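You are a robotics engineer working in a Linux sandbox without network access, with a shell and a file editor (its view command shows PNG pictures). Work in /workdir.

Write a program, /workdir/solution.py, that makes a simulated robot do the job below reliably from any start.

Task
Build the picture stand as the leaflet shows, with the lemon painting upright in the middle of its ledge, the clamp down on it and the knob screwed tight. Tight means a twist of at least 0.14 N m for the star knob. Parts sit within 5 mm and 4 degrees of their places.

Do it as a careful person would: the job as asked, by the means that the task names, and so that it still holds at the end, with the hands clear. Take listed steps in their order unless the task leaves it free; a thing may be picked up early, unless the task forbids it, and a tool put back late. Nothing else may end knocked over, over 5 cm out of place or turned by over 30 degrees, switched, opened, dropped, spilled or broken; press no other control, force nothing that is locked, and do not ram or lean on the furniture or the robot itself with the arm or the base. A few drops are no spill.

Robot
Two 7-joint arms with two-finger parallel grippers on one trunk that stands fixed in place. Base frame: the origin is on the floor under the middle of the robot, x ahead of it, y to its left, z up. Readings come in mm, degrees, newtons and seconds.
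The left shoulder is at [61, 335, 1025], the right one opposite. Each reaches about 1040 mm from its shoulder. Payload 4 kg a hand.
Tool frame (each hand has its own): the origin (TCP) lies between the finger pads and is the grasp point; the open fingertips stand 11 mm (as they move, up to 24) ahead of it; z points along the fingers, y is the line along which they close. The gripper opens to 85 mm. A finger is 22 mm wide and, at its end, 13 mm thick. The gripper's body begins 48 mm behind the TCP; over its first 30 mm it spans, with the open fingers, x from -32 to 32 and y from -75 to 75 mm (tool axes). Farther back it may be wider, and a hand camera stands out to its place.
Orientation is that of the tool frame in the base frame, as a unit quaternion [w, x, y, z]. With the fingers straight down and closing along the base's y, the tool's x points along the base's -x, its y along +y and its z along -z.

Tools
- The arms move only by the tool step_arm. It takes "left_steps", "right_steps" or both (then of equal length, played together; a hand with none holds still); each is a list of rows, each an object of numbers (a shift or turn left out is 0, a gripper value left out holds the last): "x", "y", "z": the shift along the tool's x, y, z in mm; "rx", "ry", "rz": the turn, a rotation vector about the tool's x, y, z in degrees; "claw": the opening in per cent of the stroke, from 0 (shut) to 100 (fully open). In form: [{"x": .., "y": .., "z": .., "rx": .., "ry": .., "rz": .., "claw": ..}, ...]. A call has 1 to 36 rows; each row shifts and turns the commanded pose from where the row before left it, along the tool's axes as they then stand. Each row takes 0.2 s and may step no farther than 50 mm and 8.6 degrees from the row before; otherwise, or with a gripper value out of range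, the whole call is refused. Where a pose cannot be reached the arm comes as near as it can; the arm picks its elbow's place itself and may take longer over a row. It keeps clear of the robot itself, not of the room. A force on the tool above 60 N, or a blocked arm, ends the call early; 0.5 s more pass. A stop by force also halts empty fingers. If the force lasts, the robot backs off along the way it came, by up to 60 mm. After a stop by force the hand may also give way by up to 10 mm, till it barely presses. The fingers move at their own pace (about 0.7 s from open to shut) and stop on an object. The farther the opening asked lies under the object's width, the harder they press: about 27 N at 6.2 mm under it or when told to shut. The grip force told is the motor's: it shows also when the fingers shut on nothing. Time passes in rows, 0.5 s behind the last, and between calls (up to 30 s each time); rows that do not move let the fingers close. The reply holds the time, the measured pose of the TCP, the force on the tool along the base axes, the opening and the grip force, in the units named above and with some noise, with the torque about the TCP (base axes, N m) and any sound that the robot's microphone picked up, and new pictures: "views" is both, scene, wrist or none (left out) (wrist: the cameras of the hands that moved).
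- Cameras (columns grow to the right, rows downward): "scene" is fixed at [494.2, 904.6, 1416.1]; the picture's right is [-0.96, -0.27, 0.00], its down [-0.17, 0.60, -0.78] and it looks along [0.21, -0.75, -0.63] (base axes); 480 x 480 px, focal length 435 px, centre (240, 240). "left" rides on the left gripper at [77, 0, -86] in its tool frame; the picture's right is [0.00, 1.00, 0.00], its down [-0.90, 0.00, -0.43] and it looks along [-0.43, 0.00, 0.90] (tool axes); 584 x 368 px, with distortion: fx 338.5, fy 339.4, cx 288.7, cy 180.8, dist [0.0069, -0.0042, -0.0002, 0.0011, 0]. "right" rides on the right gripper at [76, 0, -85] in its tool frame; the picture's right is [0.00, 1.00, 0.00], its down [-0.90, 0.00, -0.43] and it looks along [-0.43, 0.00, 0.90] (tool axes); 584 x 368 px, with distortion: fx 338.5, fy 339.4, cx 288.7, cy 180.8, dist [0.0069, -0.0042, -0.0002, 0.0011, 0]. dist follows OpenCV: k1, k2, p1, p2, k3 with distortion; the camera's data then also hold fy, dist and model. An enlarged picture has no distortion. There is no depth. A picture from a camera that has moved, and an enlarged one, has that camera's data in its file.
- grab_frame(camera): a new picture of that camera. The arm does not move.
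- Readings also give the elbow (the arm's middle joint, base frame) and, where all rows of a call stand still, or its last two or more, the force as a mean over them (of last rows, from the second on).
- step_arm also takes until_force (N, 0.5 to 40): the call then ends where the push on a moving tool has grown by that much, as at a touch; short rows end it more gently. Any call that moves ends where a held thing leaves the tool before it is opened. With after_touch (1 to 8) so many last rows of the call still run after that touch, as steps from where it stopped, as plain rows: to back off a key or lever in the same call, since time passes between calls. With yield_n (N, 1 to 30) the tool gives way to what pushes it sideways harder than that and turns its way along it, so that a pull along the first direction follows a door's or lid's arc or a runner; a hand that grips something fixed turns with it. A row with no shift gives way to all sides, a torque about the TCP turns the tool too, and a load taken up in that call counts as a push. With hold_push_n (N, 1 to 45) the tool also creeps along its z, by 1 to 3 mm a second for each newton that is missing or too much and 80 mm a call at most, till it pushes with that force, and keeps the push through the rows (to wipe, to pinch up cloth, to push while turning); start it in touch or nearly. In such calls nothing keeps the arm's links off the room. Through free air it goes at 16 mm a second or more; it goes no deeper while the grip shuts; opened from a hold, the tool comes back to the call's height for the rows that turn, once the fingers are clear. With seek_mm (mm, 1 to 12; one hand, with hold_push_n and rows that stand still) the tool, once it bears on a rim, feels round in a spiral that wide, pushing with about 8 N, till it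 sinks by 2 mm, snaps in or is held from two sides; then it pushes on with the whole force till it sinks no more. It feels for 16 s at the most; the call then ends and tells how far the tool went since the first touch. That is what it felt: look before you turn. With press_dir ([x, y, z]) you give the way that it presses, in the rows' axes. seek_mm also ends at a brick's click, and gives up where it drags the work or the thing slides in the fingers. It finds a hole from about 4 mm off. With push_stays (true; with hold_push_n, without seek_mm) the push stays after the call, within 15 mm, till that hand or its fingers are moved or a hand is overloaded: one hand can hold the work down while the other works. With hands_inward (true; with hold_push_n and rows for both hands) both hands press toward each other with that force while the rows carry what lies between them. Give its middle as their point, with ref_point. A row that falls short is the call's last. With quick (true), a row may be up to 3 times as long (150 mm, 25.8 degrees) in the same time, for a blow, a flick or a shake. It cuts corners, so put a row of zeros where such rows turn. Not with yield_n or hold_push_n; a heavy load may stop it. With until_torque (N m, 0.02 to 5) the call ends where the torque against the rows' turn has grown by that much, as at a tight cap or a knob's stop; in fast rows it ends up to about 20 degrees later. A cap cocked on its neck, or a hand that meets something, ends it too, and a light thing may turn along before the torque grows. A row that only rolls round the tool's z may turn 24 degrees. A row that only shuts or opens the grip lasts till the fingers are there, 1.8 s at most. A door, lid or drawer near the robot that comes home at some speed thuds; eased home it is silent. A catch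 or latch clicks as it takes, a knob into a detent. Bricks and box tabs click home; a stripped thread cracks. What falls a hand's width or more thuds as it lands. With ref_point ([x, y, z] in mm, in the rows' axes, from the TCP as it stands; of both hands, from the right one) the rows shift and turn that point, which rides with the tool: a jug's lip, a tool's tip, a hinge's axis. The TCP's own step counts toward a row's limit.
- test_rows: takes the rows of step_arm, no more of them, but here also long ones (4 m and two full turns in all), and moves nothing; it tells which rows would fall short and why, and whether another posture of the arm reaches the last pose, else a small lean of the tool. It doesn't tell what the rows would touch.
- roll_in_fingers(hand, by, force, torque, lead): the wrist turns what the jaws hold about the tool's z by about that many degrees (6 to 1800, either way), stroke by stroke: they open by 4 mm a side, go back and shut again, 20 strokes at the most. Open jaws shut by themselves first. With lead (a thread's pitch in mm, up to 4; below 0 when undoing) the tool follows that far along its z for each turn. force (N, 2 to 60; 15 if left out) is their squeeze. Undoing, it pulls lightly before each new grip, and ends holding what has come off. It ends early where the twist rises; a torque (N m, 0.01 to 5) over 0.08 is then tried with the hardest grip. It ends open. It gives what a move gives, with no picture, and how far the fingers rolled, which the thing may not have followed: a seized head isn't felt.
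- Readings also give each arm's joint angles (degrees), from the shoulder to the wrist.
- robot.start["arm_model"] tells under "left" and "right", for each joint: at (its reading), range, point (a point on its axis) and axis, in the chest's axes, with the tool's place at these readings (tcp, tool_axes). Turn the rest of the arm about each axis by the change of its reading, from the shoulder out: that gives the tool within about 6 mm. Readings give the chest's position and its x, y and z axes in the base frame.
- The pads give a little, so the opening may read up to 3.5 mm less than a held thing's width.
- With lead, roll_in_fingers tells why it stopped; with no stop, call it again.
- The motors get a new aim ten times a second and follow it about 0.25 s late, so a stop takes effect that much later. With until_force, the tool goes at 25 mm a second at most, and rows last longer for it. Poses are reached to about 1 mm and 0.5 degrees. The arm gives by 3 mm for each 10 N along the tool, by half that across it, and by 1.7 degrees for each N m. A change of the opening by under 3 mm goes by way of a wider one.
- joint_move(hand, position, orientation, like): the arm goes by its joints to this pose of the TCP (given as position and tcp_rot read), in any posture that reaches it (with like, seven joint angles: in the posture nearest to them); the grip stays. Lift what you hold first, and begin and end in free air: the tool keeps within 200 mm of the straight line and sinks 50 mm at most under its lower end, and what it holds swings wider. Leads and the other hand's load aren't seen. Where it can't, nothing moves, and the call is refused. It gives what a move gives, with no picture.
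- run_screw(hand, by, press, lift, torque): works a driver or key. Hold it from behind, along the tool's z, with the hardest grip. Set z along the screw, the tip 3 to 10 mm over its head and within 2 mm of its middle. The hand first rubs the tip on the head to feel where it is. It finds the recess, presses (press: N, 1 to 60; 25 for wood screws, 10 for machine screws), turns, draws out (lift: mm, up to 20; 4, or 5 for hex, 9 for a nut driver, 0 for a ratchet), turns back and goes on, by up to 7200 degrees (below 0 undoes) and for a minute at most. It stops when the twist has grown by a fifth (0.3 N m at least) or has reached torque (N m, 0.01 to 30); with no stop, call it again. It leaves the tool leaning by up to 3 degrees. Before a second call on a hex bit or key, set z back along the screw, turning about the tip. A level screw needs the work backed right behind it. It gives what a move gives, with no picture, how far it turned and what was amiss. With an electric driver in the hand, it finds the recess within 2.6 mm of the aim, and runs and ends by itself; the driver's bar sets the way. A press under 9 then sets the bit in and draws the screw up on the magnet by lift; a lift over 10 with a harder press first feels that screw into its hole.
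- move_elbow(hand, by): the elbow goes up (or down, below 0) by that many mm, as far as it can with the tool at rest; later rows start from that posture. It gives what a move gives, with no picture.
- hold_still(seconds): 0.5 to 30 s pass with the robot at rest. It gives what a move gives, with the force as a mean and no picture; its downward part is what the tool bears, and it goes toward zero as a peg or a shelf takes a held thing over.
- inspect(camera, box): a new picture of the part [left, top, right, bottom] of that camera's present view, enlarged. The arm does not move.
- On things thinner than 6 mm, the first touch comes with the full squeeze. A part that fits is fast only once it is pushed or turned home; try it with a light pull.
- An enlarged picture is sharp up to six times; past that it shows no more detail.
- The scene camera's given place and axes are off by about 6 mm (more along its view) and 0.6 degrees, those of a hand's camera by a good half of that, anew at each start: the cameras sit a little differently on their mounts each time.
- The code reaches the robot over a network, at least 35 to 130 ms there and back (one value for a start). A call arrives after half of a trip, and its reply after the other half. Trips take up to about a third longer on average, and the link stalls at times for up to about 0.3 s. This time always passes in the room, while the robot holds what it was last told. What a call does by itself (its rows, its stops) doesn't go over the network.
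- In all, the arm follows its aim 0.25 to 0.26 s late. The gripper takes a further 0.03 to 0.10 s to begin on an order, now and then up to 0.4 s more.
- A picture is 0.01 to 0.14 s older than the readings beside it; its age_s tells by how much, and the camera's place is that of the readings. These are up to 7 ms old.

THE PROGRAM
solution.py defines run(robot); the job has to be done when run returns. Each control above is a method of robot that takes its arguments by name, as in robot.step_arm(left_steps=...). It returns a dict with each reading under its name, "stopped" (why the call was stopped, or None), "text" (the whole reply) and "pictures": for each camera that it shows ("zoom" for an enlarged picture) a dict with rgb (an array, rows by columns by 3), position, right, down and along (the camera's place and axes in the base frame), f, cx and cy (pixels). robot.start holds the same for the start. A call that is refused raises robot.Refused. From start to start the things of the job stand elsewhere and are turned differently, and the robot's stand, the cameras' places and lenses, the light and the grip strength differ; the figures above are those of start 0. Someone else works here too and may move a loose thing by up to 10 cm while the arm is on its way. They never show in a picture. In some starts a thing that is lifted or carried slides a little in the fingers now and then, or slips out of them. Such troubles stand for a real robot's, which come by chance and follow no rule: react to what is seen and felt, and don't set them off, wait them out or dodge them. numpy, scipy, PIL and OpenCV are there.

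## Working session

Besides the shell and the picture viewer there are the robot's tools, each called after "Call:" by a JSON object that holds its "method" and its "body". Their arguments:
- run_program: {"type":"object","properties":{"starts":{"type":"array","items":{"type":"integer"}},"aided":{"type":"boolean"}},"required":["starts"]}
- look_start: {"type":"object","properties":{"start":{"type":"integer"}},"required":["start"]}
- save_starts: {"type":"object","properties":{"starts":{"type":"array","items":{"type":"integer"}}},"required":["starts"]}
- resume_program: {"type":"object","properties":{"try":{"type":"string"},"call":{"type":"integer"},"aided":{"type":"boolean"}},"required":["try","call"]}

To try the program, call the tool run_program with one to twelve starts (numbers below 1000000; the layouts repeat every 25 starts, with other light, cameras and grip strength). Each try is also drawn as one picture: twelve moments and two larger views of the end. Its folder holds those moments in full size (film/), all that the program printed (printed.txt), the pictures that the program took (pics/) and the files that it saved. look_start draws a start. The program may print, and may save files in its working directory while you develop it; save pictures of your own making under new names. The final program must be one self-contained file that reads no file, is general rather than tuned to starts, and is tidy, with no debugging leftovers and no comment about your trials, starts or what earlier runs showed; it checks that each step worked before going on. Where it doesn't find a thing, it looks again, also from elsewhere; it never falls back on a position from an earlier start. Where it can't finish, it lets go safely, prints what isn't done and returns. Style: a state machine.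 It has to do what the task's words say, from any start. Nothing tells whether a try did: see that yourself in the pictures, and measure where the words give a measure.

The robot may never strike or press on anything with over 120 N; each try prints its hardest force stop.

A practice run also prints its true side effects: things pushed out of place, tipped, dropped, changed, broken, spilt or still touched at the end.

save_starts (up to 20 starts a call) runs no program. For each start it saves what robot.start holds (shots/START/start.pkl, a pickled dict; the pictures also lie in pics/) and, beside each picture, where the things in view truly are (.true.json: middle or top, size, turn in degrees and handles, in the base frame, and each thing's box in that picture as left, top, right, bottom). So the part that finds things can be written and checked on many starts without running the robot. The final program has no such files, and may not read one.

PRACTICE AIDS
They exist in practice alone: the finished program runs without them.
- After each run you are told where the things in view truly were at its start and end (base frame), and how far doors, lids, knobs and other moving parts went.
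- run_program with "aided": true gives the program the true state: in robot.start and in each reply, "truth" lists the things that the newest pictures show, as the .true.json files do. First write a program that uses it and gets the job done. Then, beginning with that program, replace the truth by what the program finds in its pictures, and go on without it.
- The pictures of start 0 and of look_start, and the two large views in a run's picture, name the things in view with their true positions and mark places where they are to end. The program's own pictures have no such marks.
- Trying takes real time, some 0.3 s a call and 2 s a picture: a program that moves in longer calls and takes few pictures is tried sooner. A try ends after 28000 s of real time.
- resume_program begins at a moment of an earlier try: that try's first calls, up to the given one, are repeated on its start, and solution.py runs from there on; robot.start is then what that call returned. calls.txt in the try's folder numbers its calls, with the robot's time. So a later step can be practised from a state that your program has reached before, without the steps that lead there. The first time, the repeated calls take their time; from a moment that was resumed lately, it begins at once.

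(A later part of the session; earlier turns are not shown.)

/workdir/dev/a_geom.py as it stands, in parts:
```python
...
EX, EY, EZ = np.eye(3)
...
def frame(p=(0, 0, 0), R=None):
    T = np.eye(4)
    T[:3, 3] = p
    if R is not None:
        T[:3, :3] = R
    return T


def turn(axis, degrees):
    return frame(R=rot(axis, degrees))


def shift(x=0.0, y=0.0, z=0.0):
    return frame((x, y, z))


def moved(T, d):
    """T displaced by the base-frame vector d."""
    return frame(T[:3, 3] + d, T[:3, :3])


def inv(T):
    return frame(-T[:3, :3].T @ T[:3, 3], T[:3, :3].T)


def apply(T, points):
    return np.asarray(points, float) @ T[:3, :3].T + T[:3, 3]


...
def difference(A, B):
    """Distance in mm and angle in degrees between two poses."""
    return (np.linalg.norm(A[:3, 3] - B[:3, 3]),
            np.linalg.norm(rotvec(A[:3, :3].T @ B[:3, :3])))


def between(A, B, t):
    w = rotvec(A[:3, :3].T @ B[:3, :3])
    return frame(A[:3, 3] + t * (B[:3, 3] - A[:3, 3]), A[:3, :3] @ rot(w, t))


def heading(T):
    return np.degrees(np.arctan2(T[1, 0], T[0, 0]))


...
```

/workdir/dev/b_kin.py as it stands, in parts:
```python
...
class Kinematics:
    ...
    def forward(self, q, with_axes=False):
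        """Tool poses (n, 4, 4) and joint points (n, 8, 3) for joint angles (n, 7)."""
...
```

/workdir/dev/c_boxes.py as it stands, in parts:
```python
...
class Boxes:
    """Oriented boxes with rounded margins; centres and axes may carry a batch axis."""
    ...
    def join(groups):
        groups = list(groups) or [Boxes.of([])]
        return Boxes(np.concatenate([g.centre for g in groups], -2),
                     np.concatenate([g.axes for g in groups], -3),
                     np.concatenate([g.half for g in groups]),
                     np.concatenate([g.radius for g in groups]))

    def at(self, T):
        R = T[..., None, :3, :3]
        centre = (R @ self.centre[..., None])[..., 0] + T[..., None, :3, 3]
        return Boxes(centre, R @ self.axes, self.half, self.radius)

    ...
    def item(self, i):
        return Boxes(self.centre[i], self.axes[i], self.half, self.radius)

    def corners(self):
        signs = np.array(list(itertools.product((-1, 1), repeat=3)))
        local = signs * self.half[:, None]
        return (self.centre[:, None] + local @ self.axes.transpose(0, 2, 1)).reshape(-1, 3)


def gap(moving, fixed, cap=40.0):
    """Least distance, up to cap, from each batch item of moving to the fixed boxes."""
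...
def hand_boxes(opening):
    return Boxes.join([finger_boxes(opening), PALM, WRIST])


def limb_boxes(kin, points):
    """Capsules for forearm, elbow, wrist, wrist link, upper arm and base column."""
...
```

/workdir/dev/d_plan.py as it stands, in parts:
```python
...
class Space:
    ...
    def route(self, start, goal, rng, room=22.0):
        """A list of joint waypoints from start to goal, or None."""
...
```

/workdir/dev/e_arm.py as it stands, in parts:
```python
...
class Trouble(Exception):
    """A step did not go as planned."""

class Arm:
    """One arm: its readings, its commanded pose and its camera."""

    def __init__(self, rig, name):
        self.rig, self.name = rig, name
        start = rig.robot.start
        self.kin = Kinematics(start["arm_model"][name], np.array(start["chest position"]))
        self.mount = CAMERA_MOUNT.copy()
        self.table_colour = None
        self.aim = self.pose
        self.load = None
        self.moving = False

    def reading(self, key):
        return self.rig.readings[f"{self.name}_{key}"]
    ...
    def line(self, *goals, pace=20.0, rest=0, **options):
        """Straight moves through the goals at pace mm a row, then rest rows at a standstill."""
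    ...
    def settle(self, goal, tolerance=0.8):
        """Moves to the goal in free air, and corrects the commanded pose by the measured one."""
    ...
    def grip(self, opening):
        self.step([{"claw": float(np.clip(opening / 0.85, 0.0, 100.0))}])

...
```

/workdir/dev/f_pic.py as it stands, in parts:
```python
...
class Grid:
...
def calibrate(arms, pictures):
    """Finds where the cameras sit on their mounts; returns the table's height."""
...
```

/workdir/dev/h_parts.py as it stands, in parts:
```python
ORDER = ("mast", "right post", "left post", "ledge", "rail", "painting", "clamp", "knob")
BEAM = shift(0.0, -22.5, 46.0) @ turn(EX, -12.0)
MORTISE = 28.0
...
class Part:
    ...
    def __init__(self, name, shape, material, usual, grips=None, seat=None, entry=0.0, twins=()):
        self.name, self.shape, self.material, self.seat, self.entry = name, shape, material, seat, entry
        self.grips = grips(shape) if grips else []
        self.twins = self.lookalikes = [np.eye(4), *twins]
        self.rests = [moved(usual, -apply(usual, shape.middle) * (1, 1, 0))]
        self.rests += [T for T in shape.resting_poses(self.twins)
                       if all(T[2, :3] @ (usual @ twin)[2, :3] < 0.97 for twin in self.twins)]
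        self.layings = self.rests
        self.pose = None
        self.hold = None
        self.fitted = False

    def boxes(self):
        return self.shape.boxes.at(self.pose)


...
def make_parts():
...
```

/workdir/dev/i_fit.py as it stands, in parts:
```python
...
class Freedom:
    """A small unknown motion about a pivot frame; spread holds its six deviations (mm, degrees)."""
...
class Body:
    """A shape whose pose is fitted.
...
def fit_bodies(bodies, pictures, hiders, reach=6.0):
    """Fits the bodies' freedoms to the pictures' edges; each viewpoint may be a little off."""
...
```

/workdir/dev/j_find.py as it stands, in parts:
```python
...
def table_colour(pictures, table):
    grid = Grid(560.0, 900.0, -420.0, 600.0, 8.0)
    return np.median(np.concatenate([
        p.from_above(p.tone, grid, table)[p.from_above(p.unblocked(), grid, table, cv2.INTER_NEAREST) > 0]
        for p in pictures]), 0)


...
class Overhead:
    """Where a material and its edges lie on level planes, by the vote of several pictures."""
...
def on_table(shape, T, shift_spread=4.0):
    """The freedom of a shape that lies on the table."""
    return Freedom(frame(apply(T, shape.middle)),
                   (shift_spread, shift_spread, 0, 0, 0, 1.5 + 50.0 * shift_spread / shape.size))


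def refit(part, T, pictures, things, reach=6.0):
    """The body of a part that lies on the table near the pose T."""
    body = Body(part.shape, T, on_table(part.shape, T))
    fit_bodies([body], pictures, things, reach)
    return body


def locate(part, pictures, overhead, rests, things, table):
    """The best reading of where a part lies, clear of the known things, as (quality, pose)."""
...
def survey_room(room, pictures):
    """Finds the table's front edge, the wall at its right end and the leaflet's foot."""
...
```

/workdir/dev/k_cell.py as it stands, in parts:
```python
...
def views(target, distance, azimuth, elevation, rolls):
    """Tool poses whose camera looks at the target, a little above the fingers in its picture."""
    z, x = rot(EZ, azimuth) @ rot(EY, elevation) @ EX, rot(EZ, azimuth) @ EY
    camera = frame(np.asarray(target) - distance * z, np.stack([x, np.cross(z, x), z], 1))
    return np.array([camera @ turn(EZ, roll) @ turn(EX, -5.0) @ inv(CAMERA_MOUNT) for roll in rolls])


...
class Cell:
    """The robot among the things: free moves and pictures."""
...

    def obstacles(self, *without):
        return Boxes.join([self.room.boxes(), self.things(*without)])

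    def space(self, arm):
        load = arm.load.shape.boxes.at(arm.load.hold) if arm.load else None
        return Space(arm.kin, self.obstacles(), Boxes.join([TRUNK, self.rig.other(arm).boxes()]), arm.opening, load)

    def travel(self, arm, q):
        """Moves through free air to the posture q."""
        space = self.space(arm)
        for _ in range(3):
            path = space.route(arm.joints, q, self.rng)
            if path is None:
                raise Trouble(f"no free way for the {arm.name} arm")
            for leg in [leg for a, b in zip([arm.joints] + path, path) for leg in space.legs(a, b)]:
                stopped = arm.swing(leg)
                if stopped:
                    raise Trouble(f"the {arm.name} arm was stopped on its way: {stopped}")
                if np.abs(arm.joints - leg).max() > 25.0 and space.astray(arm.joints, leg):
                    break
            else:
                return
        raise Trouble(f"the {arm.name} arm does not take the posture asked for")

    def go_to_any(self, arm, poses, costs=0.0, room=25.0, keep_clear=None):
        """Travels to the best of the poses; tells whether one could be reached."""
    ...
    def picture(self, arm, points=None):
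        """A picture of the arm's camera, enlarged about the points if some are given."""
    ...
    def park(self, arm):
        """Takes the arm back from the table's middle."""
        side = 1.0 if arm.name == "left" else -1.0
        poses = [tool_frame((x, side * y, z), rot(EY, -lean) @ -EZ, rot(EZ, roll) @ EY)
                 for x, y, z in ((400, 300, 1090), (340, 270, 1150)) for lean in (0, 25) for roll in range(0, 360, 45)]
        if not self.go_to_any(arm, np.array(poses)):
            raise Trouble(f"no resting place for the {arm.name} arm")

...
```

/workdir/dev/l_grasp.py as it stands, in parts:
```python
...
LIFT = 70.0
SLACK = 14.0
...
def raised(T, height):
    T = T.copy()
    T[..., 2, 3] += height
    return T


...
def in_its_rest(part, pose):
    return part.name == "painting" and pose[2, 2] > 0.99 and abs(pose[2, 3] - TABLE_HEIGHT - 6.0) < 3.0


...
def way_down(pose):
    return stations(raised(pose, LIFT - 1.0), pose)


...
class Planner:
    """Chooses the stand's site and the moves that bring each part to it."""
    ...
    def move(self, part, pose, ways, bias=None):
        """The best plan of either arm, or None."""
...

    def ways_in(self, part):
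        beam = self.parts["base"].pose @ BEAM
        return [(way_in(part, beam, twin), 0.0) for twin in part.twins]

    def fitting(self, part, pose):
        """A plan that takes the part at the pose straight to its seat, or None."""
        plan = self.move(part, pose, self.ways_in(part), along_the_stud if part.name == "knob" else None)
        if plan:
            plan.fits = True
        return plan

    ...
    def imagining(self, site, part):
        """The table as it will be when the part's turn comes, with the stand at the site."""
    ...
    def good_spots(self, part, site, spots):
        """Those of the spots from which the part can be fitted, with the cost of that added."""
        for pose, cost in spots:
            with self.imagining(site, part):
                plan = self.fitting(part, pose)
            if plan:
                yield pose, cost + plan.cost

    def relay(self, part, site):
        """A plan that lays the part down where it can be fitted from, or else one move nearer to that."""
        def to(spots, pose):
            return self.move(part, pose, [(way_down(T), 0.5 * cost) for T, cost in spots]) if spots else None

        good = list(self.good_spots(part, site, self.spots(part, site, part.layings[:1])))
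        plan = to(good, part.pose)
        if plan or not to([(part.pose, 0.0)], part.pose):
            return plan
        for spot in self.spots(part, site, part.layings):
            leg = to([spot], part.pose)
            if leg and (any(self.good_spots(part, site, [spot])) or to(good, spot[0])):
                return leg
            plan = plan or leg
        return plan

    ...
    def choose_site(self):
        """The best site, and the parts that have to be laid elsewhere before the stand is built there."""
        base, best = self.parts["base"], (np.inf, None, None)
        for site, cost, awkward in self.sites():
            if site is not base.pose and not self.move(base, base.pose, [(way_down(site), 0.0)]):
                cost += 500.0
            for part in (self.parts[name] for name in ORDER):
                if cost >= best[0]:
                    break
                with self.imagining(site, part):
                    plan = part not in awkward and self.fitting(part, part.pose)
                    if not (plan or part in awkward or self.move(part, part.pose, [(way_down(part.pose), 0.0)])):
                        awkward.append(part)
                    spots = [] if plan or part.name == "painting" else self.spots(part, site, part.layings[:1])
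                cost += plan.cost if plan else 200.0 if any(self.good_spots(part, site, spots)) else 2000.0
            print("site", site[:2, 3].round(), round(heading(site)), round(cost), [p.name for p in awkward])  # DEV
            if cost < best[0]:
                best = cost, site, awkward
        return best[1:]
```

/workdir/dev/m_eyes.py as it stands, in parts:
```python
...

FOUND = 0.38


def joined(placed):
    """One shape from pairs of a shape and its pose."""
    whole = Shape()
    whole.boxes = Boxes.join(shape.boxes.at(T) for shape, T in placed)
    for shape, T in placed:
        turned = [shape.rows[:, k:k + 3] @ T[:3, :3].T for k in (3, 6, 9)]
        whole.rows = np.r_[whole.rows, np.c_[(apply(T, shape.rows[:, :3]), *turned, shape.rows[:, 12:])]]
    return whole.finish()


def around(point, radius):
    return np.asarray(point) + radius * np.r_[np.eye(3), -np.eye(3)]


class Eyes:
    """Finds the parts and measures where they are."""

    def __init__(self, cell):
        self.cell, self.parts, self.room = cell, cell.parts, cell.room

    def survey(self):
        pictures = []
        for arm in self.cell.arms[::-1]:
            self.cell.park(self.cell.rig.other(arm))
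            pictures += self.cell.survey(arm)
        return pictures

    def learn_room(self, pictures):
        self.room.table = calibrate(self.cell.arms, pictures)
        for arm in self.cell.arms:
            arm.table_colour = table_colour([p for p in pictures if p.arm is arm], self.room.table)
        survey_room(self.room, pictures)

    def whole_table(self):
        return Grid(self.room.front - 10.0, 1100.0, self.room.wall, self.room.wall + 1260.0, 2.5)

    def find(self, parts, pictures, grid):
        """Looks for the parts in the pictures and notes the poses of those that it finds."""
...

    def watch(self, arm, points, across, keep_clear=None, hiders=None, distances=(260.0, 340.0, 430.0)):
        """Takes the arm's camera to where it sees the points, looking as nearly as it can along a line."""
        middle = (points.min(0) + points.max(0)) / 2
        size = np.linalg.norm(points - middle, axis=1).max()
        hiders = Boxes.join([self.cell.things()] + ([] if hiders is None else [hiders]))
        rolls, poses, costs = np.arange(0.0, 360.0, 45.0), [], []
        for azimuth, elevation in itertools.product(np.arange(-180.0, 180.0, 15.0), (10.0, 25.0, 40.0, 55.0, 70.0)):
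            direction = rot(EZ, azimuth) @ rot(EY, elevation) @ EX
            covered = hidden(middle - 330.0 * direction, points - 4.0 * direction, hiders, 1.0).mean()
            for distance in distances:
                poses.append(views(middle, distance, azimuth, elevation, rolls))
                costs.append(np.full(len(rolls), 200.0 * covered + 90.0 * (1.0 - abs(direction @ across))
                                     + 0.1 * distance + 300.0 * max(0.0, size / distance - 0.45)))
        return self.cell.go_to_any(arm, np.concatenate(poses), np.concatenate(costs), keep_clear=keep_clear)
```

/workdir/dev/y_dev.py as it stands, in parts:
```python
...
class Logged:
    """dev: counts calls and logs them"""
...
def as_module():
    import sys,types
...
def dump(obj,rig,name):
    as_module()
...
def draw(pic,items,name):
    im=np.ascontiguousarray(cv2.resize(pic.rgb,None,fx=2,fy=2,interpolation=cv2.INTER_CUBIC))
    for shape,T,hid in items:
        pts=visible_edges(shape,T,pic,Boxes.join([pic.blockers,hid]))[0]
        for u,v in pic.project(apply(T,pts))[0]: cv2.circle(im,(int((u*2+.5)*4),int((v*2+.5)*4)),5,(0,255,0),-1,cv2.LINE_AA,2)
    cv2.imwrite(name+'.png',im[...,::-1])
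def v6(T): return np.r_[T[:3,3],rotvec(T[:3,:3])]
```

```bash
cd /workdir; python3 - <<'EOF'
p='/workdir/dev/l_grasp.py'; s=open(p).read()
s=s.replace('''                if cost >= best[0]:
                    break
                with self''','''                if cost >= best[0]:
                    break
                free = part in awkward and self.can_take(part)
                with self''')
old=s[s.index("            for part in (self.parts[name] for name in ORDER):"):s.index('            print("site"')]
new='''            for part in (self.parts[name] for name in ORDER):
                if cost >= best[0]:
                    break
                with self.imagining(site, part):
                    plan = part not in awkward and self.fitting(part, part.pose)
                    if not (plan or part in awkward or self.can_take(part)):
                        awkward.append(part)
                    spots = [] if plan or part.name == "painting" else self.spots(part, site, part.layings[:1])
                cost += plan.cost if plan else 200.0 if any(self.good_spots(part, site, spots)) else 2000.0
                cost += 1000.0 * (part in awkward and not self.can_take(part))
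'''
s=s.replace(old,new)
s=s.replace("if plan or not to([(part.pose, 0.0)], part.pose):","if plan or not self.can_take(part):")
s=s.replace('''    def ways_in(self''','''    def can_take(self, part):
        return self.move(part, part.pose, [(way_down(part.pose), 0.0)]) is not None

    def ways_in(self''')
open(p,'w').write(s)

p='/workdir/dev/m_eyes.py'; s=open(p).read()
s=s[:s.index('FOUND =')]+'''FOUND = 0.38
FINDING_ORDER = ("base", "painting", "ledge", "mast", "rail", "right post", "left post", "clamp", "knob", "block")
PLAY = (0.4, 0.6, 0.4, 0.7, 0.5, 0.7)
UNSURE = (3.0, 3.0, 5.0, 2.0, 2.0, 2.0)
IN_FINGERS = (4.0, 0.4, 4.0, 0.4, 4.0, 0.4)


def borne_out(body):
    return body.seen > 25.0 and body.support > 0.42 and body.weakest > 0.25


class Eyes:
    """Finds the parts and measures where they are."""

    def __init__(self, cell):
        self.cell, self.parts, self.room = cell, cell.parts, cell.room

    def survey(self):
        pictures = []
        for arm in self.cell.arms[::-1]:
            self.cell.park(self.cell.rig.other(arm))
            pictures += self.cell.survey(arm)
        return pictures

    def learn_room(self, pictures):
        self.room.table = calibrate(self.cell.arms, pictures)
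        for arm in self.cell.arms:
            arm.table_colour = table_colour([p for p in pictures if p.arm is arm], self.room.table)
        survey_room(self.room, pictures)

    def missing(self):
        return [self.parts[name] for name in FINDING_ORDER if self.parts[name].pose is None]

    def find(self, pictures, centre=None):
        """Looks in the pictures for the missing parts, on the whole table or round the centre."""
        low, high = np.array([self.room.front - 10.0, self.room.wall]), np.array([1100.0, self.room.wall + 1260.0])
        if centre is not None:
            low, high = np.maximum(low, centre[:2] - 260.0), np.minimum(high, centre[:2] + 260.0)
        grid, overheads, hiders = Grid(low[0], high[0], low[1], high[1], 2.5), {}, self.cell.things()
        for part in self.missing():
            if part.material not in overheads:
                overheads[part.material] = Overhead(pictures, grid, part.material, hiders)
            quality, pose = locate(part, pictures, overheads[part.material], part.rests[:1 + 9 * part.upset],
                                   self.cell.things(), self.room.table)
            if quality > FOUND:
                part.pose = pose
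                if in_its_rest(part, pose):
                    self.parts["rest"].pose = pose @ shift(z=-6.0)

    def look_about(self, centre):
        """Pictures of a place on the table from above and from two sides."""
        arm = min(self.cell.arms, key=lambda arm: np.linalg.norm(arm.kin.shoulder - centre))
        self.cell.park(self.cell.rig.other(arm))
        target, pictures = np.r_[centre[:2], self.room.table], []
        for azimuth, elevation in ((0.0, 80.0), (50.0, 62.0), (-50.0, 62.0)):
            offsets = list(itertools.product((0.0, 70.0, 140.0), (0.0, -20.0, 20.0), (0.0, -10.0, -20.0, -30.0)))
            poses = [views(target, 400.0 + d, azimuth + a, elevation + e, np.arange(0.0, 360.0, 45.0))
                     for d, a, e in offsets]
            costs = np.repeat(np.abs(offsets) @ (0.3, 1.0, 2.0), 8)
            if self.cell.go_to_any(arm, np.concatenate(poses), costs):
                pictures.append(self.cell.picture(arm))
        return pictures

    def confirm(self, part, pictures):
        """Refits a part that lies on the table; tells whether it is still there."""
        body = refit(part, part.pose, pictures, self.cell.things(part))
        print("    confirm", part.name, round(body.seen), round(body.support, 2), round(body.weakest, 2), v6(inv(part.pose) @ body.pose))  # DEV
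        if borne_out(body):
            part.pose = body.pose
        return borne_out(body)

    def stand(self):
        return [self.parts["base"]] + [self.parts[name] for name in ORDER if self.parts[name].fitted]

    def measure(self, pictures, arm=None, fresh=None):
        """Refits the stand and what the arm holds. Returns each part's body; fresh is a part just let go."""
        base, *members = self.stand()
        slide = on_table(base.shape, base.pose)
        bodies = {base: Body(base.shape, base.pose, slide)}
        for part in members:
            bodies[part] = Body(part.shape, part.pose, slide, Freedom(part.pose, UNSURE if part is fresh else PLAY))
        if arm:
            tool = next((p.tool for p in pictures if p.arm is arm), arm.pose)
            bodies[arm.load] = Body(arm.load.shape, tool @ self.rough_hold(arm, tool, pictures), Freedom(tool, IN_FINGERS))
        fit_bodies(list(bodies.values()), pictures, self.cell.things(*bodies), 5.0)
        dev_measure(self, bodies, pictures, arm)  # DEV
        if sum(bodies[part].seen * (bodies[part].support - 0.35) for part in self.stand()) < 20.0:
            raise StandMoved("the stand is not where it was")
        for part in self.stand():
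            part.pose = bodies[part].pose
        if arm:
            if not borne_out(bodies[arm.load]):
                raise Trouble(f"cannot make out how the {arm.load.name} sits in the fingers")
            arm.load.hold = inv(tool) @ bodies[arm.load].pose
        return bodies

    def rough_hold(self, arm, tool, pictures):
        """How the held part sits in the fingers, even if it has slid far."""
        part, things, best = arm.load, self.cell.things(), None
        slides = sorted(itertools.product((0.0, -10.0, 10.0), (0.0, -10.0, 10.0), (0, -7, 7, -14, 14, -24, 24)),
                        key=np.linalg.norm)
        for x, z, angle in slides:
            body = Body(part.shape, tool @ shift(x, 0.0, z) @ turn(EY, angle) @ part.hold, Freedom(tool, IN_FINGERS))
            fit_bodies([body], pictures, things, 8.0)
            if best is None or body.support + body.weakest > best.support + best.weakest + 0.05:
                best = body
            if borne_out(best) and best.support + best.weakest > 1.1:
                break
        return inv(tool) @ best.pose

'''+s[s.index('    def watch('):]
open(p,'w').write(s)

p='/workdir/dev/e_arm.py'; s=open(p).read()
s=s.replace('''class Arm:''','''class StandMoved(Trouble):
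    """The stand has to be found anew."""


class Arm:''')
open(p,'w').write(s)
p='/workdir/dev/h_parts.py'; s=open(p).read()
s=s.replace("        self.fitted = False\n","        self.fitted = self.upset = False\n")
open(p,'w').write(s)
p='/workdir/dev/k_cell.py'; s=open(p).read()
s=s.replace('''        space = self.space(arm)
        for _ in range(3):
            path = space.route(arm.joints, q, self.rng)
            if path is None:
''','''        space = self.space(arm)
        for _ in range(3):
            path = space.route(arm.joints, q, self.rng)
            if path is None:
''')
open(p,'w').write(s)
EOF
cat > dev/n_hands.py <<'EOF'
# ------------------------------------------------------------ handling parts

NUDGES = ((0, 0, 0), (0, 0, 0), (0, -1.5, 0), (0, 1.5, 0), (1.5, 0, 0), (-1.5, 0, 0), (0, 0, 1.0), (0, 0, -1.0))
ON_THE_MAST = ("ledge", "rail", "clamp")
TENON_TOP = 18.0


def swept(arm, track, opening):
    """Boxes of the arm at the postures of a track."""
    tools, points = arm.kin.forward(track[np.unique(np.linspace(0, len(track) - 1, 4).astype(int))])
    limbs = limb_boxes(arm.kin, points)
    return Boxes.join([limbs.item(i) for i in range(len(tools))] + [hand_boxes(opening).at(T) for T in tools])


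class Hands:
    """Takes parts, lays them down and fits them."""

    def __init__(self, cell, eyes):
        self.cell, self.eyes, self.parts = cell, eyes, cell.parts

    def make_way(self, arm, track):
        """Parks the other arm if it stands near the track."""
        other = self.cell.rig.other(arm)
        if gap(other.boxes().at(np.eye(4)[None]), swept(arm, track, 85.0), 60.0)[0] < 60.0:
            self.cell.park(other)

    def check_grip(self, arm, plan):
        if not plan.width - 4.0 < arm.opening < plan.width + 3.0:
            raise Trouble(f"the fingers stand at {arm.opening:.0f} mm on the {plan.part.name}")

    def take(self, plan):
        arm, part, planned = plan.arm, plan.part, plan.part.pose
        self.make_way(arm, plan.take_track)
        arm.grip(plan.opening)
        self.cell.travel(arm, plan.take_track[0])
        if not self.eyes.confirm(part, [self.cell.picture(arm)]):
            self.cell.lose(part)
            raise Trouble(f"the {part.name} is no longer where it was")
        path = list(part.pose @ inv(planned) @ plan.take_path)
        arm.way_out = path[:1]
        if arm.settle(path[1]) or arm.line(path[2], pace=3.0, rest=2, until_force=6.0):
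            raise Trouble(f"the fingers met something on their way to the {part.name}")
        for pose, spare in zip(path[3:-2], (26.0, 13.0, 4.0)):
            if arm.line(pose, pace=3.0, until_force=8.0):
                raise Trouble(f"the {part.name} does not tip")
            arm.grip(plan.width + spare)
        arm.grip(0.0)
        self.check_grip(arm, plan)
        arm.load, part.hold, arm.way_out = part, inv(plan.grasp), path[-2:]
        if arm.line(path[-2], pace=4.0, until_force=14.0) or arm.line(path[-1], pace=8.0):
            raise Trouble(f"the {part.name} did not come up")
        arm.way_out = []
        self.check_grip(arm, plan)

    def let_go(self, arm, plan):
        """Opens the fingers and draws them back."""
        part = arm.load
        part.pose, part.hold, arm.load = arm.pose @ part.hold, None, None
        arm.way_out = [arm.pose @ shift(z=-60.0)]
        arm.grip(plan.width + SLACK)
        if arm.line(arm.pose @ shift(z=-25.0), pace=4.0, until_force=6.0) or arm.line(*arm.way_out, pace=10.0):
            raise Trouble(f"the fingers caught on something when leaving the {part.name}")
        arm.way_out = []

    def bring(self, plan, points):
        """Brings the held part to the start of its way, with the other arm's camera watching the points."""
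        arm, eye = plan.arm, self.cell.rig.other(plan.arm)
        sweep = swept(arm, plan.put_track, plan.width + SLACK)
        across = (plan.way[-1] @ plan.grasp)[:3, 1]
        if not self.eyes.watch(eye, points, across, sweep, sweep):
            self.make_way(arm, plan.put_track)
        watching = eye.pose
        if plan.fits:
            self.eyes.measure([self.cell.picture(eye)])
        self.cell.travel(arm, plan.put_track[0])
        self.check_grip(arm, plan)
        if difference(eye.pose, watching)[0] > 20.0:
            self.eyes.watch(eye, points, across, sweep, sweep)

    def set_down(self, plan):
        arm, part, place = plan.arm, plan.part, plan.way[-1]
        self.bring(plan, np.concatenate([part.shape.boxes.at(T).corners() for T in (plan.way[0], place)]))
        pictures = [self.cell.picture(a) for a in self.cell.arms]
        part.hold = self.eyes.rough_hold(arm, arm.pose, pictures)
        tool, arm.way_out = place @ inv(part.hold), [arm.pose]
        arm.settle(raised(tool, LIFT - 5.0))
        stopped = arm.line(raised(tool, 6.0), pace=4.0, until_force=5.0)
        if stopped or not arm.line(raised(tool, -5.0), pace=1.0, until_force=3.0):
            raise Trouble(f"the {part.name} did not come down on the table")
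        self.let_go(arm, plan)
        part.pose = place
        if not self.eyes.confirm(part, [self.cell.picture(a) for a in self.cell.arms]):
            self.cell.lose(part, upset=True)

    def aim_of(self, part, height):
        """The pose that the part should have at a height over its seat, on the stand as last measured."""
        beam, parts = self.parts["base"].pose @ BEAM, self.parts
        if part.name == "painting":
            ledge = frame(parts["ledge"].pose[:3, 3], beam[:3, :3])
            yaw = heading(inv(beam) @ parts["ledge"].pose)
            return ledge @ turn(EZ, yaw) @ part.seat @ shift(0.0, -np.interp(height, (12, 30), (0.4, 4.0)), height)
        if part.name not in ON_THE_MAST:
            return beam @ part.seat @ shift(z=height)
        mast = parts["mast"].pose @ shift(z=MORTISE)
        mast = mast @ turn(EZ, -heading(inv(beam) @ mast))
        if part.name == "ledge":
            mast = between(beam, mast, np.interp(height, (170.0, 230.0), (0.0, 1.0)))
        aim = mast @ part.seat @ shift(z=height)
        if part.name == "rail" and height < 40.0:
            right, left = (apply(inv(aim) @ parts[name].pose, 181.0 * EZ) for name in ("right post", "left post"))
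            yaw = np.degrees(np.arctan2(*(right - left)[1::-1]))
            aim = aim @ shift(*(right + left)[:2] / 2) @ turn(EZ, yaw)
        return aim

    def joint_points(self, part, height):
        """Points round the joint that the part meets next, when it is at that height."""
        wide = part.name == "painting" or (part.name in ("ledge", "rail") and height < part.entry)
        x = 112.0 if wide else 34.0
        return apply(self.aim_of(part, height), list(itertools.product((-x, x), (-22.0, 22.0), (-35.0, 30.0))))

    def height_of(self, arm):
        part = arm.load
        return (inv(self.aim_of(part, 0.0)) @ arm.pose @ part.hold)[2, 3]

    def look_at_joint(self, arm):
        eye = self.cell.rig.other(arm)
        points = self.joint_points(arm.load, self.height_of(arm))
        self.eyes.measure([self.cell.picture(arm), self.cell.picture(eye), self.cell.picture(eye, points)], arm)

    def relabel(self, plan):
        """Names the held part's sides so that it ends at its seat, not at a twin of it."""
        part, tool = plan.part, plan.way[-1] @ plan.grasp
        seat = self.parts["base"].pose @ BEAM @ part.seat
        part.hold = min((part.hold @ twin for twin in part.twins), key=lambda hold: difference(tool @ hold, seat)[1])

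    def insert(self, plan):
        """Lowers the held part to its seat, feeling and looking again wherever it is held up."""
        arm, part = plan.arm, plan.part
        self.relabel(plan)
        sides = np.array(list(itertools.product((-1, 1), (-1, 1), (0, 1)))) * (32.0, 22.0, 25.0)
        self.bring(plan, np.concatenate([apply(self.aim_of(part, h), sides) for h in (2.0, part.entry + 8.0)]
                                        + [self.joint_points(part, part.entry / 2)]))
        self.look_at_joint(arm)
        height, misses = part.entry + 9.0, 0
        arm.way_out = [arm.pose]
        while misses < len(NUDGES):
            def tool(h):
                x, y, yaw = NUDGES[misses]
                return self.aim_of(part, h) @ shift(x, y) @ turn(EZ, yaw) @ inv(part.hold)

            if height > part.entry:
                arm.settle(tool(height))
            self.look_at_joint(arm)
            arm.way_out = [tool(part.entry + 9.0), tool(part.entry + 32.0)]
            arm.settle(tool(height))
            goal = TENON_TOP + 9.0 if part.name == "rail" and height > 40.0 else -4.0
            stopped = arm.line(*(tool(h) for h in np.linspace(height, goal, 7)[1:]), pace=1.8, until_force=7.0)
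            self.check_grip(arm, plan)
            print("    at", part.name, round(self.height_of(arm), 1), stopped, arm.force)  # DEV
            if goal > 0.0 and not stopped:
                height = goal
                continue
            if self.height_of(arm) < 3.0:
                self.look_at_joint(arm)
                if self.height_of(arm) < 2.0:
                    return
            misses += 1
            height = min(self.height_of(arm) + 9.0, part.entry + 9.0)
            arm.line(moved(arm.pose, (height - self.height_of(arm)) * self.aim_of(part, 0.0)[:3, 2]), pace=3.0)
        raise Trouble(f"the {part.name} does not go home")

    def seated(self, part):
        """Looks whether the part that was just let go sits at its place."""
        part.fitted = True
        body = self.eyes.measure([self.cell.picture(arm) for arm in self.cell.arms], fresh=part)[part]
        distance, angle = difference(part.pose, self.parts["base"].pose @ BEAM @ part.seat)
        print("    seated", part.name, round(distance, 1), round(angle, 1))  # DEV
        return borne_out(body) and distance < 5.0 and angle < 4.0


EOF
cat > dev/o_main.py <<'EOF'
# -------------------------------------------------------- the state machine

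class Builder:
    """Each state does one step of the job, checks it and returns the next state."""

    def __init__(self, robot):
        self.cell = Cell(robot)
        self.parts = self.cell.parts
        self.eyes, self.planner = Eyes(self.cell), Planner(self.cell)
        self.hands = Hands(self.cell, self.eyes)
        self.site = self.plan = None
        self.awkward = []

    def work(self, state):
        while state:
            dev_state(self, state)  # DEV
            state = state()

    def survey(self):
        pictures = self.eyes.survey()
        self.eyes.learn_room(pictures)
        self.eyes.find(pictures)
        return self.search

    def search(self):
        for part in self.eyes.missing():
            if part.last_seen is not None:
                self.eyes.find(self.eyes.look_about(part.last_seen), part.last_seen)
        if self.eyes.missing():
            raise Trouble("missing")
        self.cell.room.clutter = 0.0
        return self.choose_site if self.site is None else self.choose_move

    def choose_site(self):
        self.site, self.awkward = self.planner.choose_site()
        return self.choose_move

    def choose_move(self):
        base, planner = self.parts["base"], self.planner
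        if self.awkward:
            self.plan = planner.relay(self.awkward.pop(), self.site)
        elif not self.parts["mast"].fitted and difference(base.pose, self.site)[0] > 10.0:
            self.plan = planner.move(base, base.pose, [(way_down(self.site), 0.0)])
        else:
            part = next((self.parts[name] for name in ORDER if not self.parts[name].fitted), None)
            if part is None or part.name == "knob":
                return None
            self.plan = planner.fitting(part, part.pose) or planner.relay(part, base.pose)
        return self.take

    def take(self):
        self.hands.take(self.plan)
        return self.insert if self.plan.fits else self.set_down

    def set_down(self):
        self.hands.set_down(self.plan)
        return self.search

    def insert(self):
        self.hands.insert(self.plan)
        self.hands.let_go(self.plan.arm, self.plan)
        if not self.hands.seated(self.plan.part):
            print("NOT SEATED")
        return self.choose_move


EOF
python3 - <<'EOF'
p='/workdir/dev/k_cell.py'; s=open(p).read()
s=s.replace('''    def obstacles(self''','''    def lose(self, part, upset=False):
        """Notes that the part has to be looked for; upset, it may lie on any side."""
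        part.last_seen, part.pose, part.hold = part.pose[:3, 3], None, None
        part.upset |= upset

    def obstacles(self''')
open(p,'w').write(s)
p='/workdir/dev/h_parts.py'; s=open(p).read()
s=s.replace("        self.pose = None\n        self.hold = None\n","        self.pose = self.hold = self.last_seen = None\n")
open(p,'w').write(s)
p='/workdir/dev/e_arm.py'; s=open(p).read()
s=s.replace("        self.moving = False\n\n    def reading","        self.way_out = []\n        self.moving = False\n\n    def reading")
open(p,'w').write(s)
EOF
cat >> dev/y_dev.py <<'EOF'
DRAW=True
def dev_state(b,state):
    r=b.cell.rig.robot; p=b.plan
    print(f'[{r.n}] t={b.cell.rig.readings["t"]:.0f} cpu={time.process_time():.0f} {state.__name__}',*( [p.part.name,p.arm.name,f'cost {p.cost:.0f} w {p.width:.0f} grasp',p.grasp[:3,3].round(),p.grasp[:3,2].round(1),'fits' if p.fits else p.way[-1][:2,3].round()] if state.__name__=='take' else []),flush=True)
    grips={n:q.grips for n,q in b.parts.items()}
    for q in b.parts.values(): q.grips=None
    dump((b,state.__name__),b.cell.rig,'s_'+state.__name__)
    for n,q in b.parts.items(): q.grips=grips[n]
def dev_measure(e,bodies,pictures,arm):
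    base=e.parts['base']; beam=bodies[base].pose@BEAM; n=e.cell.rig.robot.n
    out=[f'base {bodies[base].support:.2f} {(v6(inv(base.pose)@bodies[base].pose)[[0,1,5]]).round(1)}']
    for p,b in bodies.items():
        if p is base: continue
        if arm and p is arm.load: out.append(f'HELD {p.name} {b.seen:.0f} {b.support:.2f} {b.weakest:.2f} d{v6(inv(arm.pose)@b.pose@inv(p.hold)).round(1)} at{v6(inv(beam@p.seat)@b.pose).round(1)}')
        elif p is list(bodies)[-1-bool(arm)] or b.seen>25 and b.support<0.4: out.append(f'{p.name} {b.seen:.0f} {b.support:.2f} {b.weakest:.2f} {v6(inv(beam@p.seat)@b.pose).round(1)}')
    print(f'    [{n}]','; '.join(out).replace('  ',' '))
    if DRAW:
        for i,pic in enumerate(pictures):
            draw(pic,[(b.shape,b.pose,Boxes.join([c.shape.boxes.at(c.pose) for c in bodies.values() if c is not b])) for b in bodies.values()],f'm{n}_{i}')
def load_state(path,robot=None):
    as_module()
    (b,name),n=pickle.load(open(path,'rb'))
    fresh=make_parts()
    for k,q in b.parts.items():
        for a in ('grips','shape','rests','layings','twins','lookalikes','seat','entry'): setattr(q,a,getattr(fresh[k],a))
    if robot: b.cell.rig.robot=Logged(robot,n)
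    return b,name
def run(robot):
    if os.path.exists('/workdir/dev/RESUME') and 'arm_model' not in robot.start or robot.start['t']>0:
        b,name=load_state(open('/workdir/dev/RESUME').read().strip(),robot)
    else: b,name=Builder(Logged(robot)),'survey'
    b.work(getattr(b,name))
EOF
sed -i "s/cv2.imwrite(name+'.png',im\[...,::-1\])/cv2.imwrite(name+'.jpg',im[...,::-1])/" dev/y_dev.py
./build.sh abcdefghijklmno y_dev.py
```

```text
2338 ../solution.py
```

Call:
{"method": "run_program", "body": {"starts": [10,1], "aided": true}}

```text
start 10: the program crashed; ended at 117 s after 39 calls; force stops 0; side effects: none; picture: runs/013_start10/film.png
truly, at the start (base frame, mm): stand base middle [628.0, 52.0, 766.0], turned -92.0 degrees; long mast middle [690.0, 250.0, 747.0], turned -90.0 degrees; side post middle [646.0, 303.0, 748.0], turned -96.0 degrees; side post middle [640.0, 353.0, 748.0], turned -88.0 degrees; canvas ledge middle [573.0, -278.0, 758.0], turned -79.0 degrees; top rail middle [641.0, 487.0, 749.0], turned -136.0 degrees; lemon painting middle [811.0, -231.0, 826.0], turned -85.0 degrees; canvas clamp middle [806.0, 63.0, 769.0], turned 39.0 degrees; star knob middle [588.0, -129.0, 761.0], turned 154.0 degrees; knob block middle [695.0, -295.0, 749.0], turned -90.0 degrees
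truly, at the end (base frame, mm): stand base middle [628.0, 52.0, 766.0], turned -92.0 degrees; long mast middle [623.0, 243.0, 747.0], turned -90.0 degrees; side post middle [646.0, 303.0, 748.0], turned -96.0 degrees; side post middle [640.0, 353.0, 748.0], turned -88.0 degrees; canvas ledge middle [573.0, -278.0, 758.0], turned -79.0 degrees; top rail middle [641.0, 487.0, 749.0], turned -136.0 degrees; lemon painting middle [811.0, -231.0, 826.0], turned -85.0 degrees; canvas clamp middle [806.0, 63.0, 769.0], turned 39.0 degrees; star knob middle [588.0, -129.0, 761.0], turned 154.0 degrees; leaflet middle [1021.0, 263.0, 873.0], turned -92.0 degrees
[0] t=0 cpu=4 survey
table -0.17914246291228775 0.2916261699135091 [ 3.96  0.79  1.16  0.08  0.12  0.24  2.85 -2.57  1.6  -0.14 -0.31  0.15 -0.  ]
    base [0.8]
    painting [0.86]
    ledge [0.85]
    mast [0.84, 0.76]
    rail [0.88]
    right post [0.79, 0.78, 0.62, 0.66, 0.64]
    left post [0.78, 0.64]
    clamp [0.71]
    knob [0.69]
    block [0.71]
[33] t=72 cpu=32 search
[33] t=72 cpu=32 choose_site
site [628.  52.] -92 278 []
site [630.  55.] -90 307 []
site [612.  55.] -90 306 []
site [625.  55.] -83 299 []
site [645.  55.] -87 301 []
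site [618.  51.] -97 323 []
[33] t=72 cpu=69 choose_move
[33] t=72 cpu=69 take mast left cost 37 w 28 grasp [  0. -18. 100.] [0. 1. 0.] fits
    confirm mast 405 0.94 0.91 [-0.19  0.    0.82  0.    0.03 -0.  ]
   [39 step_arm] STOP stopped in row 12 (left hand): the force on the tool changed by as much as was asked; the commanded pose now lies on the row's line, as far along as the tool got
Traceback (most recent call last):
  File "solution.py", line 2338, in run
    b.work(getattr(b,name))
    ~~~~~~^^^^^^^^^^^^^^^^^
  File "solution.py", line 2226, in work
    state = state()
  File "solution.py", line 2261, in take
    self.hands.take(self.plan)
    ~~~~~~~~~~~~~~~^^^^^^^^^^^
  File "solution.py", line 2071, in take
    raise Trouble(f"the fingers met something on their way to the {part.name}")
<run_path>.Trouble: the fingers met something on their way to the mast

start 1: the program crashed; ended at 395 s after 195 calls; force stops 0; side effects: teasel ledge is still touched; picture: runs/013_start1/film.png
truly, at the start (base frame, mm): stand base middle [690.0, 91.0, 766.0], turned -26.0 degrees; long mast middle [695.0, 286.0, 747.0], turned -85.0 degrees; side post middle [640.0, 341.0, 748.0], turned -88.0 degrees; side post middle [637.0, 435.0, 748.0], turned -101.0 degrees; canvas ledge middle [596.0, -228.0, 758.0], turned -84.0 degrees; top rail middle [638.0, 534.0, 749.0], turned -4.0 degrees; lemon painting middle [828.0, -186.0, 826.0], turned -87.0 degrees; canvas clamp middle [695.0, -134.0, 769.0], turned -34.0 degrees; star knob middle [713.0, -346.0, 761.0], turned 102.0 degrees; knob block middle [695.0, -245.0, 749.0], turned -90.0 degrees; painting rest middle [828.0, -186.0, 751.0], turned -87.0 degrees
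truly, at the end (base frame, mm): stand base middle [625.0, 68.0, 766.0], turned -83.0 degrees; long mast middle [629.0, 68.0, 900.0], turned -83.0 degrees; side post middle [628.0, -23.0, 847.0], turned -83.0 degrees; side post middle [604.0, 156.0, 847.0], turned -83.0 degrees; canvas ledge middle [596.0, -228.0, 829.0], turned -84.0 degrees; top rail middle [638.0, 534.0, 749.0], turned -4.0 degrees; lemon painting middle [828.0, -186.0, 826.0], turned -87.0 degrees; canvas clamp middle [695.0, -134.0, 769.0], turned -34.0 degrees; star knob middle [713.0, -346.0, 761.0], turned 102.0 degrees; knob block middle [695.0, -245.0, 749.0], turned -90.0 degrees; painting rest middle [828.0, -186.0, 751.0], turned -87.0 degrees
 post 903 0.67 0.61 d[ 0.1 -0.  0. -0.3 -0.3 0.1] at[ 0.2 -1. 34.9 -0.2 -0.1 -0.2]
   [171 step_arm] STOP stopped in row 24 (left hand): the force on the tool changed by as much as was asked; the commanded pose now lies on the row's line, as far along as the tool got
    at left post 0.0 stopped in row 24 (left hand): the force on the tool changed by as much as was asked; the commanded pose now lies on the row's line, as far along as the tool got [0.3 1.1 0.3]
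    [175] base 0.57 [ 0.3 -0.5 -0.1]; right post 437 0.71 0.52 [-0.4 -0.3 1.5 -2.2 -0.7 -0.2]; HELD left post 623 0.68 0.64 d[-0.8 -0.1 0.1 -0.1 -0.  0. ] at[-0.7 0.4 -0.6 0.  0.3 0.2]
    [181] base 0.66 [-0.1 -0.2 -0.1]; mast 447 0.39 0.18 [-1.2 -2.7 1.1 -0.8 -0.6 0.3]; left post 810 0.68 0.61 [-0.4 0.1 -1.2 -0.3 0. -1.1]
    seated left post 1.2 1.2
[181] t=342 cpu=94 choose_move
[181] t=342 cpu=109 take ledge left cost 9 w 52 grasp [  0. -11.  35.] [ 0.   0.9 -0.5] [616. 347.]
    confirm ledge 783 0.78 0.66 [ 0.52  0.29 -0.   -0.    0.   -0.  ]
[195] t=395 cpu=112 set_down
Traceback (most recent call last):
  File "solution.py", line 2338, in run
    b.work(getattr(b,name))
    ~~~~~~^^^^^^^^^^^^^^^^^
  File "solution.py", line 2226, in work
    state = state()
  File "solution.py", line 2265, in set_down
    self.hands.set_down(self.plan)
    ~~~~~~~~~~~~~~~~~~~^^^^^^^^^^^
  File "solution.py", line 2111, in set_down
    self.bring(plan, np.concatenate([part.shape.boxes.at(T).corners() for T in (plan.way[0], place)]))
    ~~~~~~~~~~^^^^^^^^^^^^^^^^^^^^^^^^^^^^^^^^^^^^^^^^^^^^^^^^^^^^^^^^^^^^^^^^^^^^^^^^^^^^^^^^^^^^^^^^
  File "solution.py", line 2099, in bring
    if not self.eyes.watch(eye, points, across, sweep, sweep):
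           ~~~~~~~~~~~~~~~^^^^^^^^^^^^^^^^^^^^^^^^^^^^^^^^^^^
  File "solution.py", line 2029, in watch
    return self.cell.go_to_any(arm, np.concatenate(poses), np.concatenate(costs), keep_clear=keep_clear)
           ~~~~~~~~~~~~~~~~~~~^^^^^^^^^^^^^^^^^^^^^^^^^^^^^^^^^^^^^^^^^^^^^^^^^^^^^^^^^^^^^^^^^^^^^^^^^^
  File "solution.py", line 1548, in go_to_any
    self.travel(arm, free[0])
    ~~~~~~~~~~~^^^^^^^^^^^^^^
  File "solution.py", line 1522, in travel
    raise Trouble(f"no free way for the {arm.name} arm")
<run_path>.Trouble: no free way for the right arm
```

```bash
cd /workdir; sed -n '12,200p' runs/013_start10/printed.txt | cut -c1-260
```

```text
    block [0.71]
[33] t=72 cpu=32 search
[33] t=72 cpu=32 choose_site
site [628.  52.] -92 278 []
site [630.  55.] -90 307 []
site [612.  55.] -90 306 []
site [625.  55.] -83 299 []
site [645.  55.] -87 301 []
site [618.  51.] -97 323 []
[33] t=72 cpu=69 choose_move
[33] t=72 cpu=69 take mast left cost 37 w 28 grasp [  0. -18. 100.] [0. 1. 0.] fits
    confirm mast 405 0.94 0.91 [-0.19  0.    0.82  0.    0.03 -0.  ]
   [39 step_arm] STOP stopped in row 12 (left hand): the force on the tool changed by as much as was asked; the commanded pose now lies on the row's line, as far along as the tool got
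Traceback (most recent call last):
  File "solution.py", line 2338, in run
    b.work(getattr(b,name))
    ~~~~~~^^^^^^^^^^^^^^^^^
  File "solution.py", line 2226, in work
    state = state()
  File "solution.py", line 2261, in take
    self.hands.take(self.plan)
    ~~~~~~~~~~~~~~~^^^^^^^^^^^
  File "solution.py", line 2071, in take
    raise Trouble(f"the fingers met something on their way to the {part.name}")
<run_path>.Trouble: the fingers met something on their way to the mast
```

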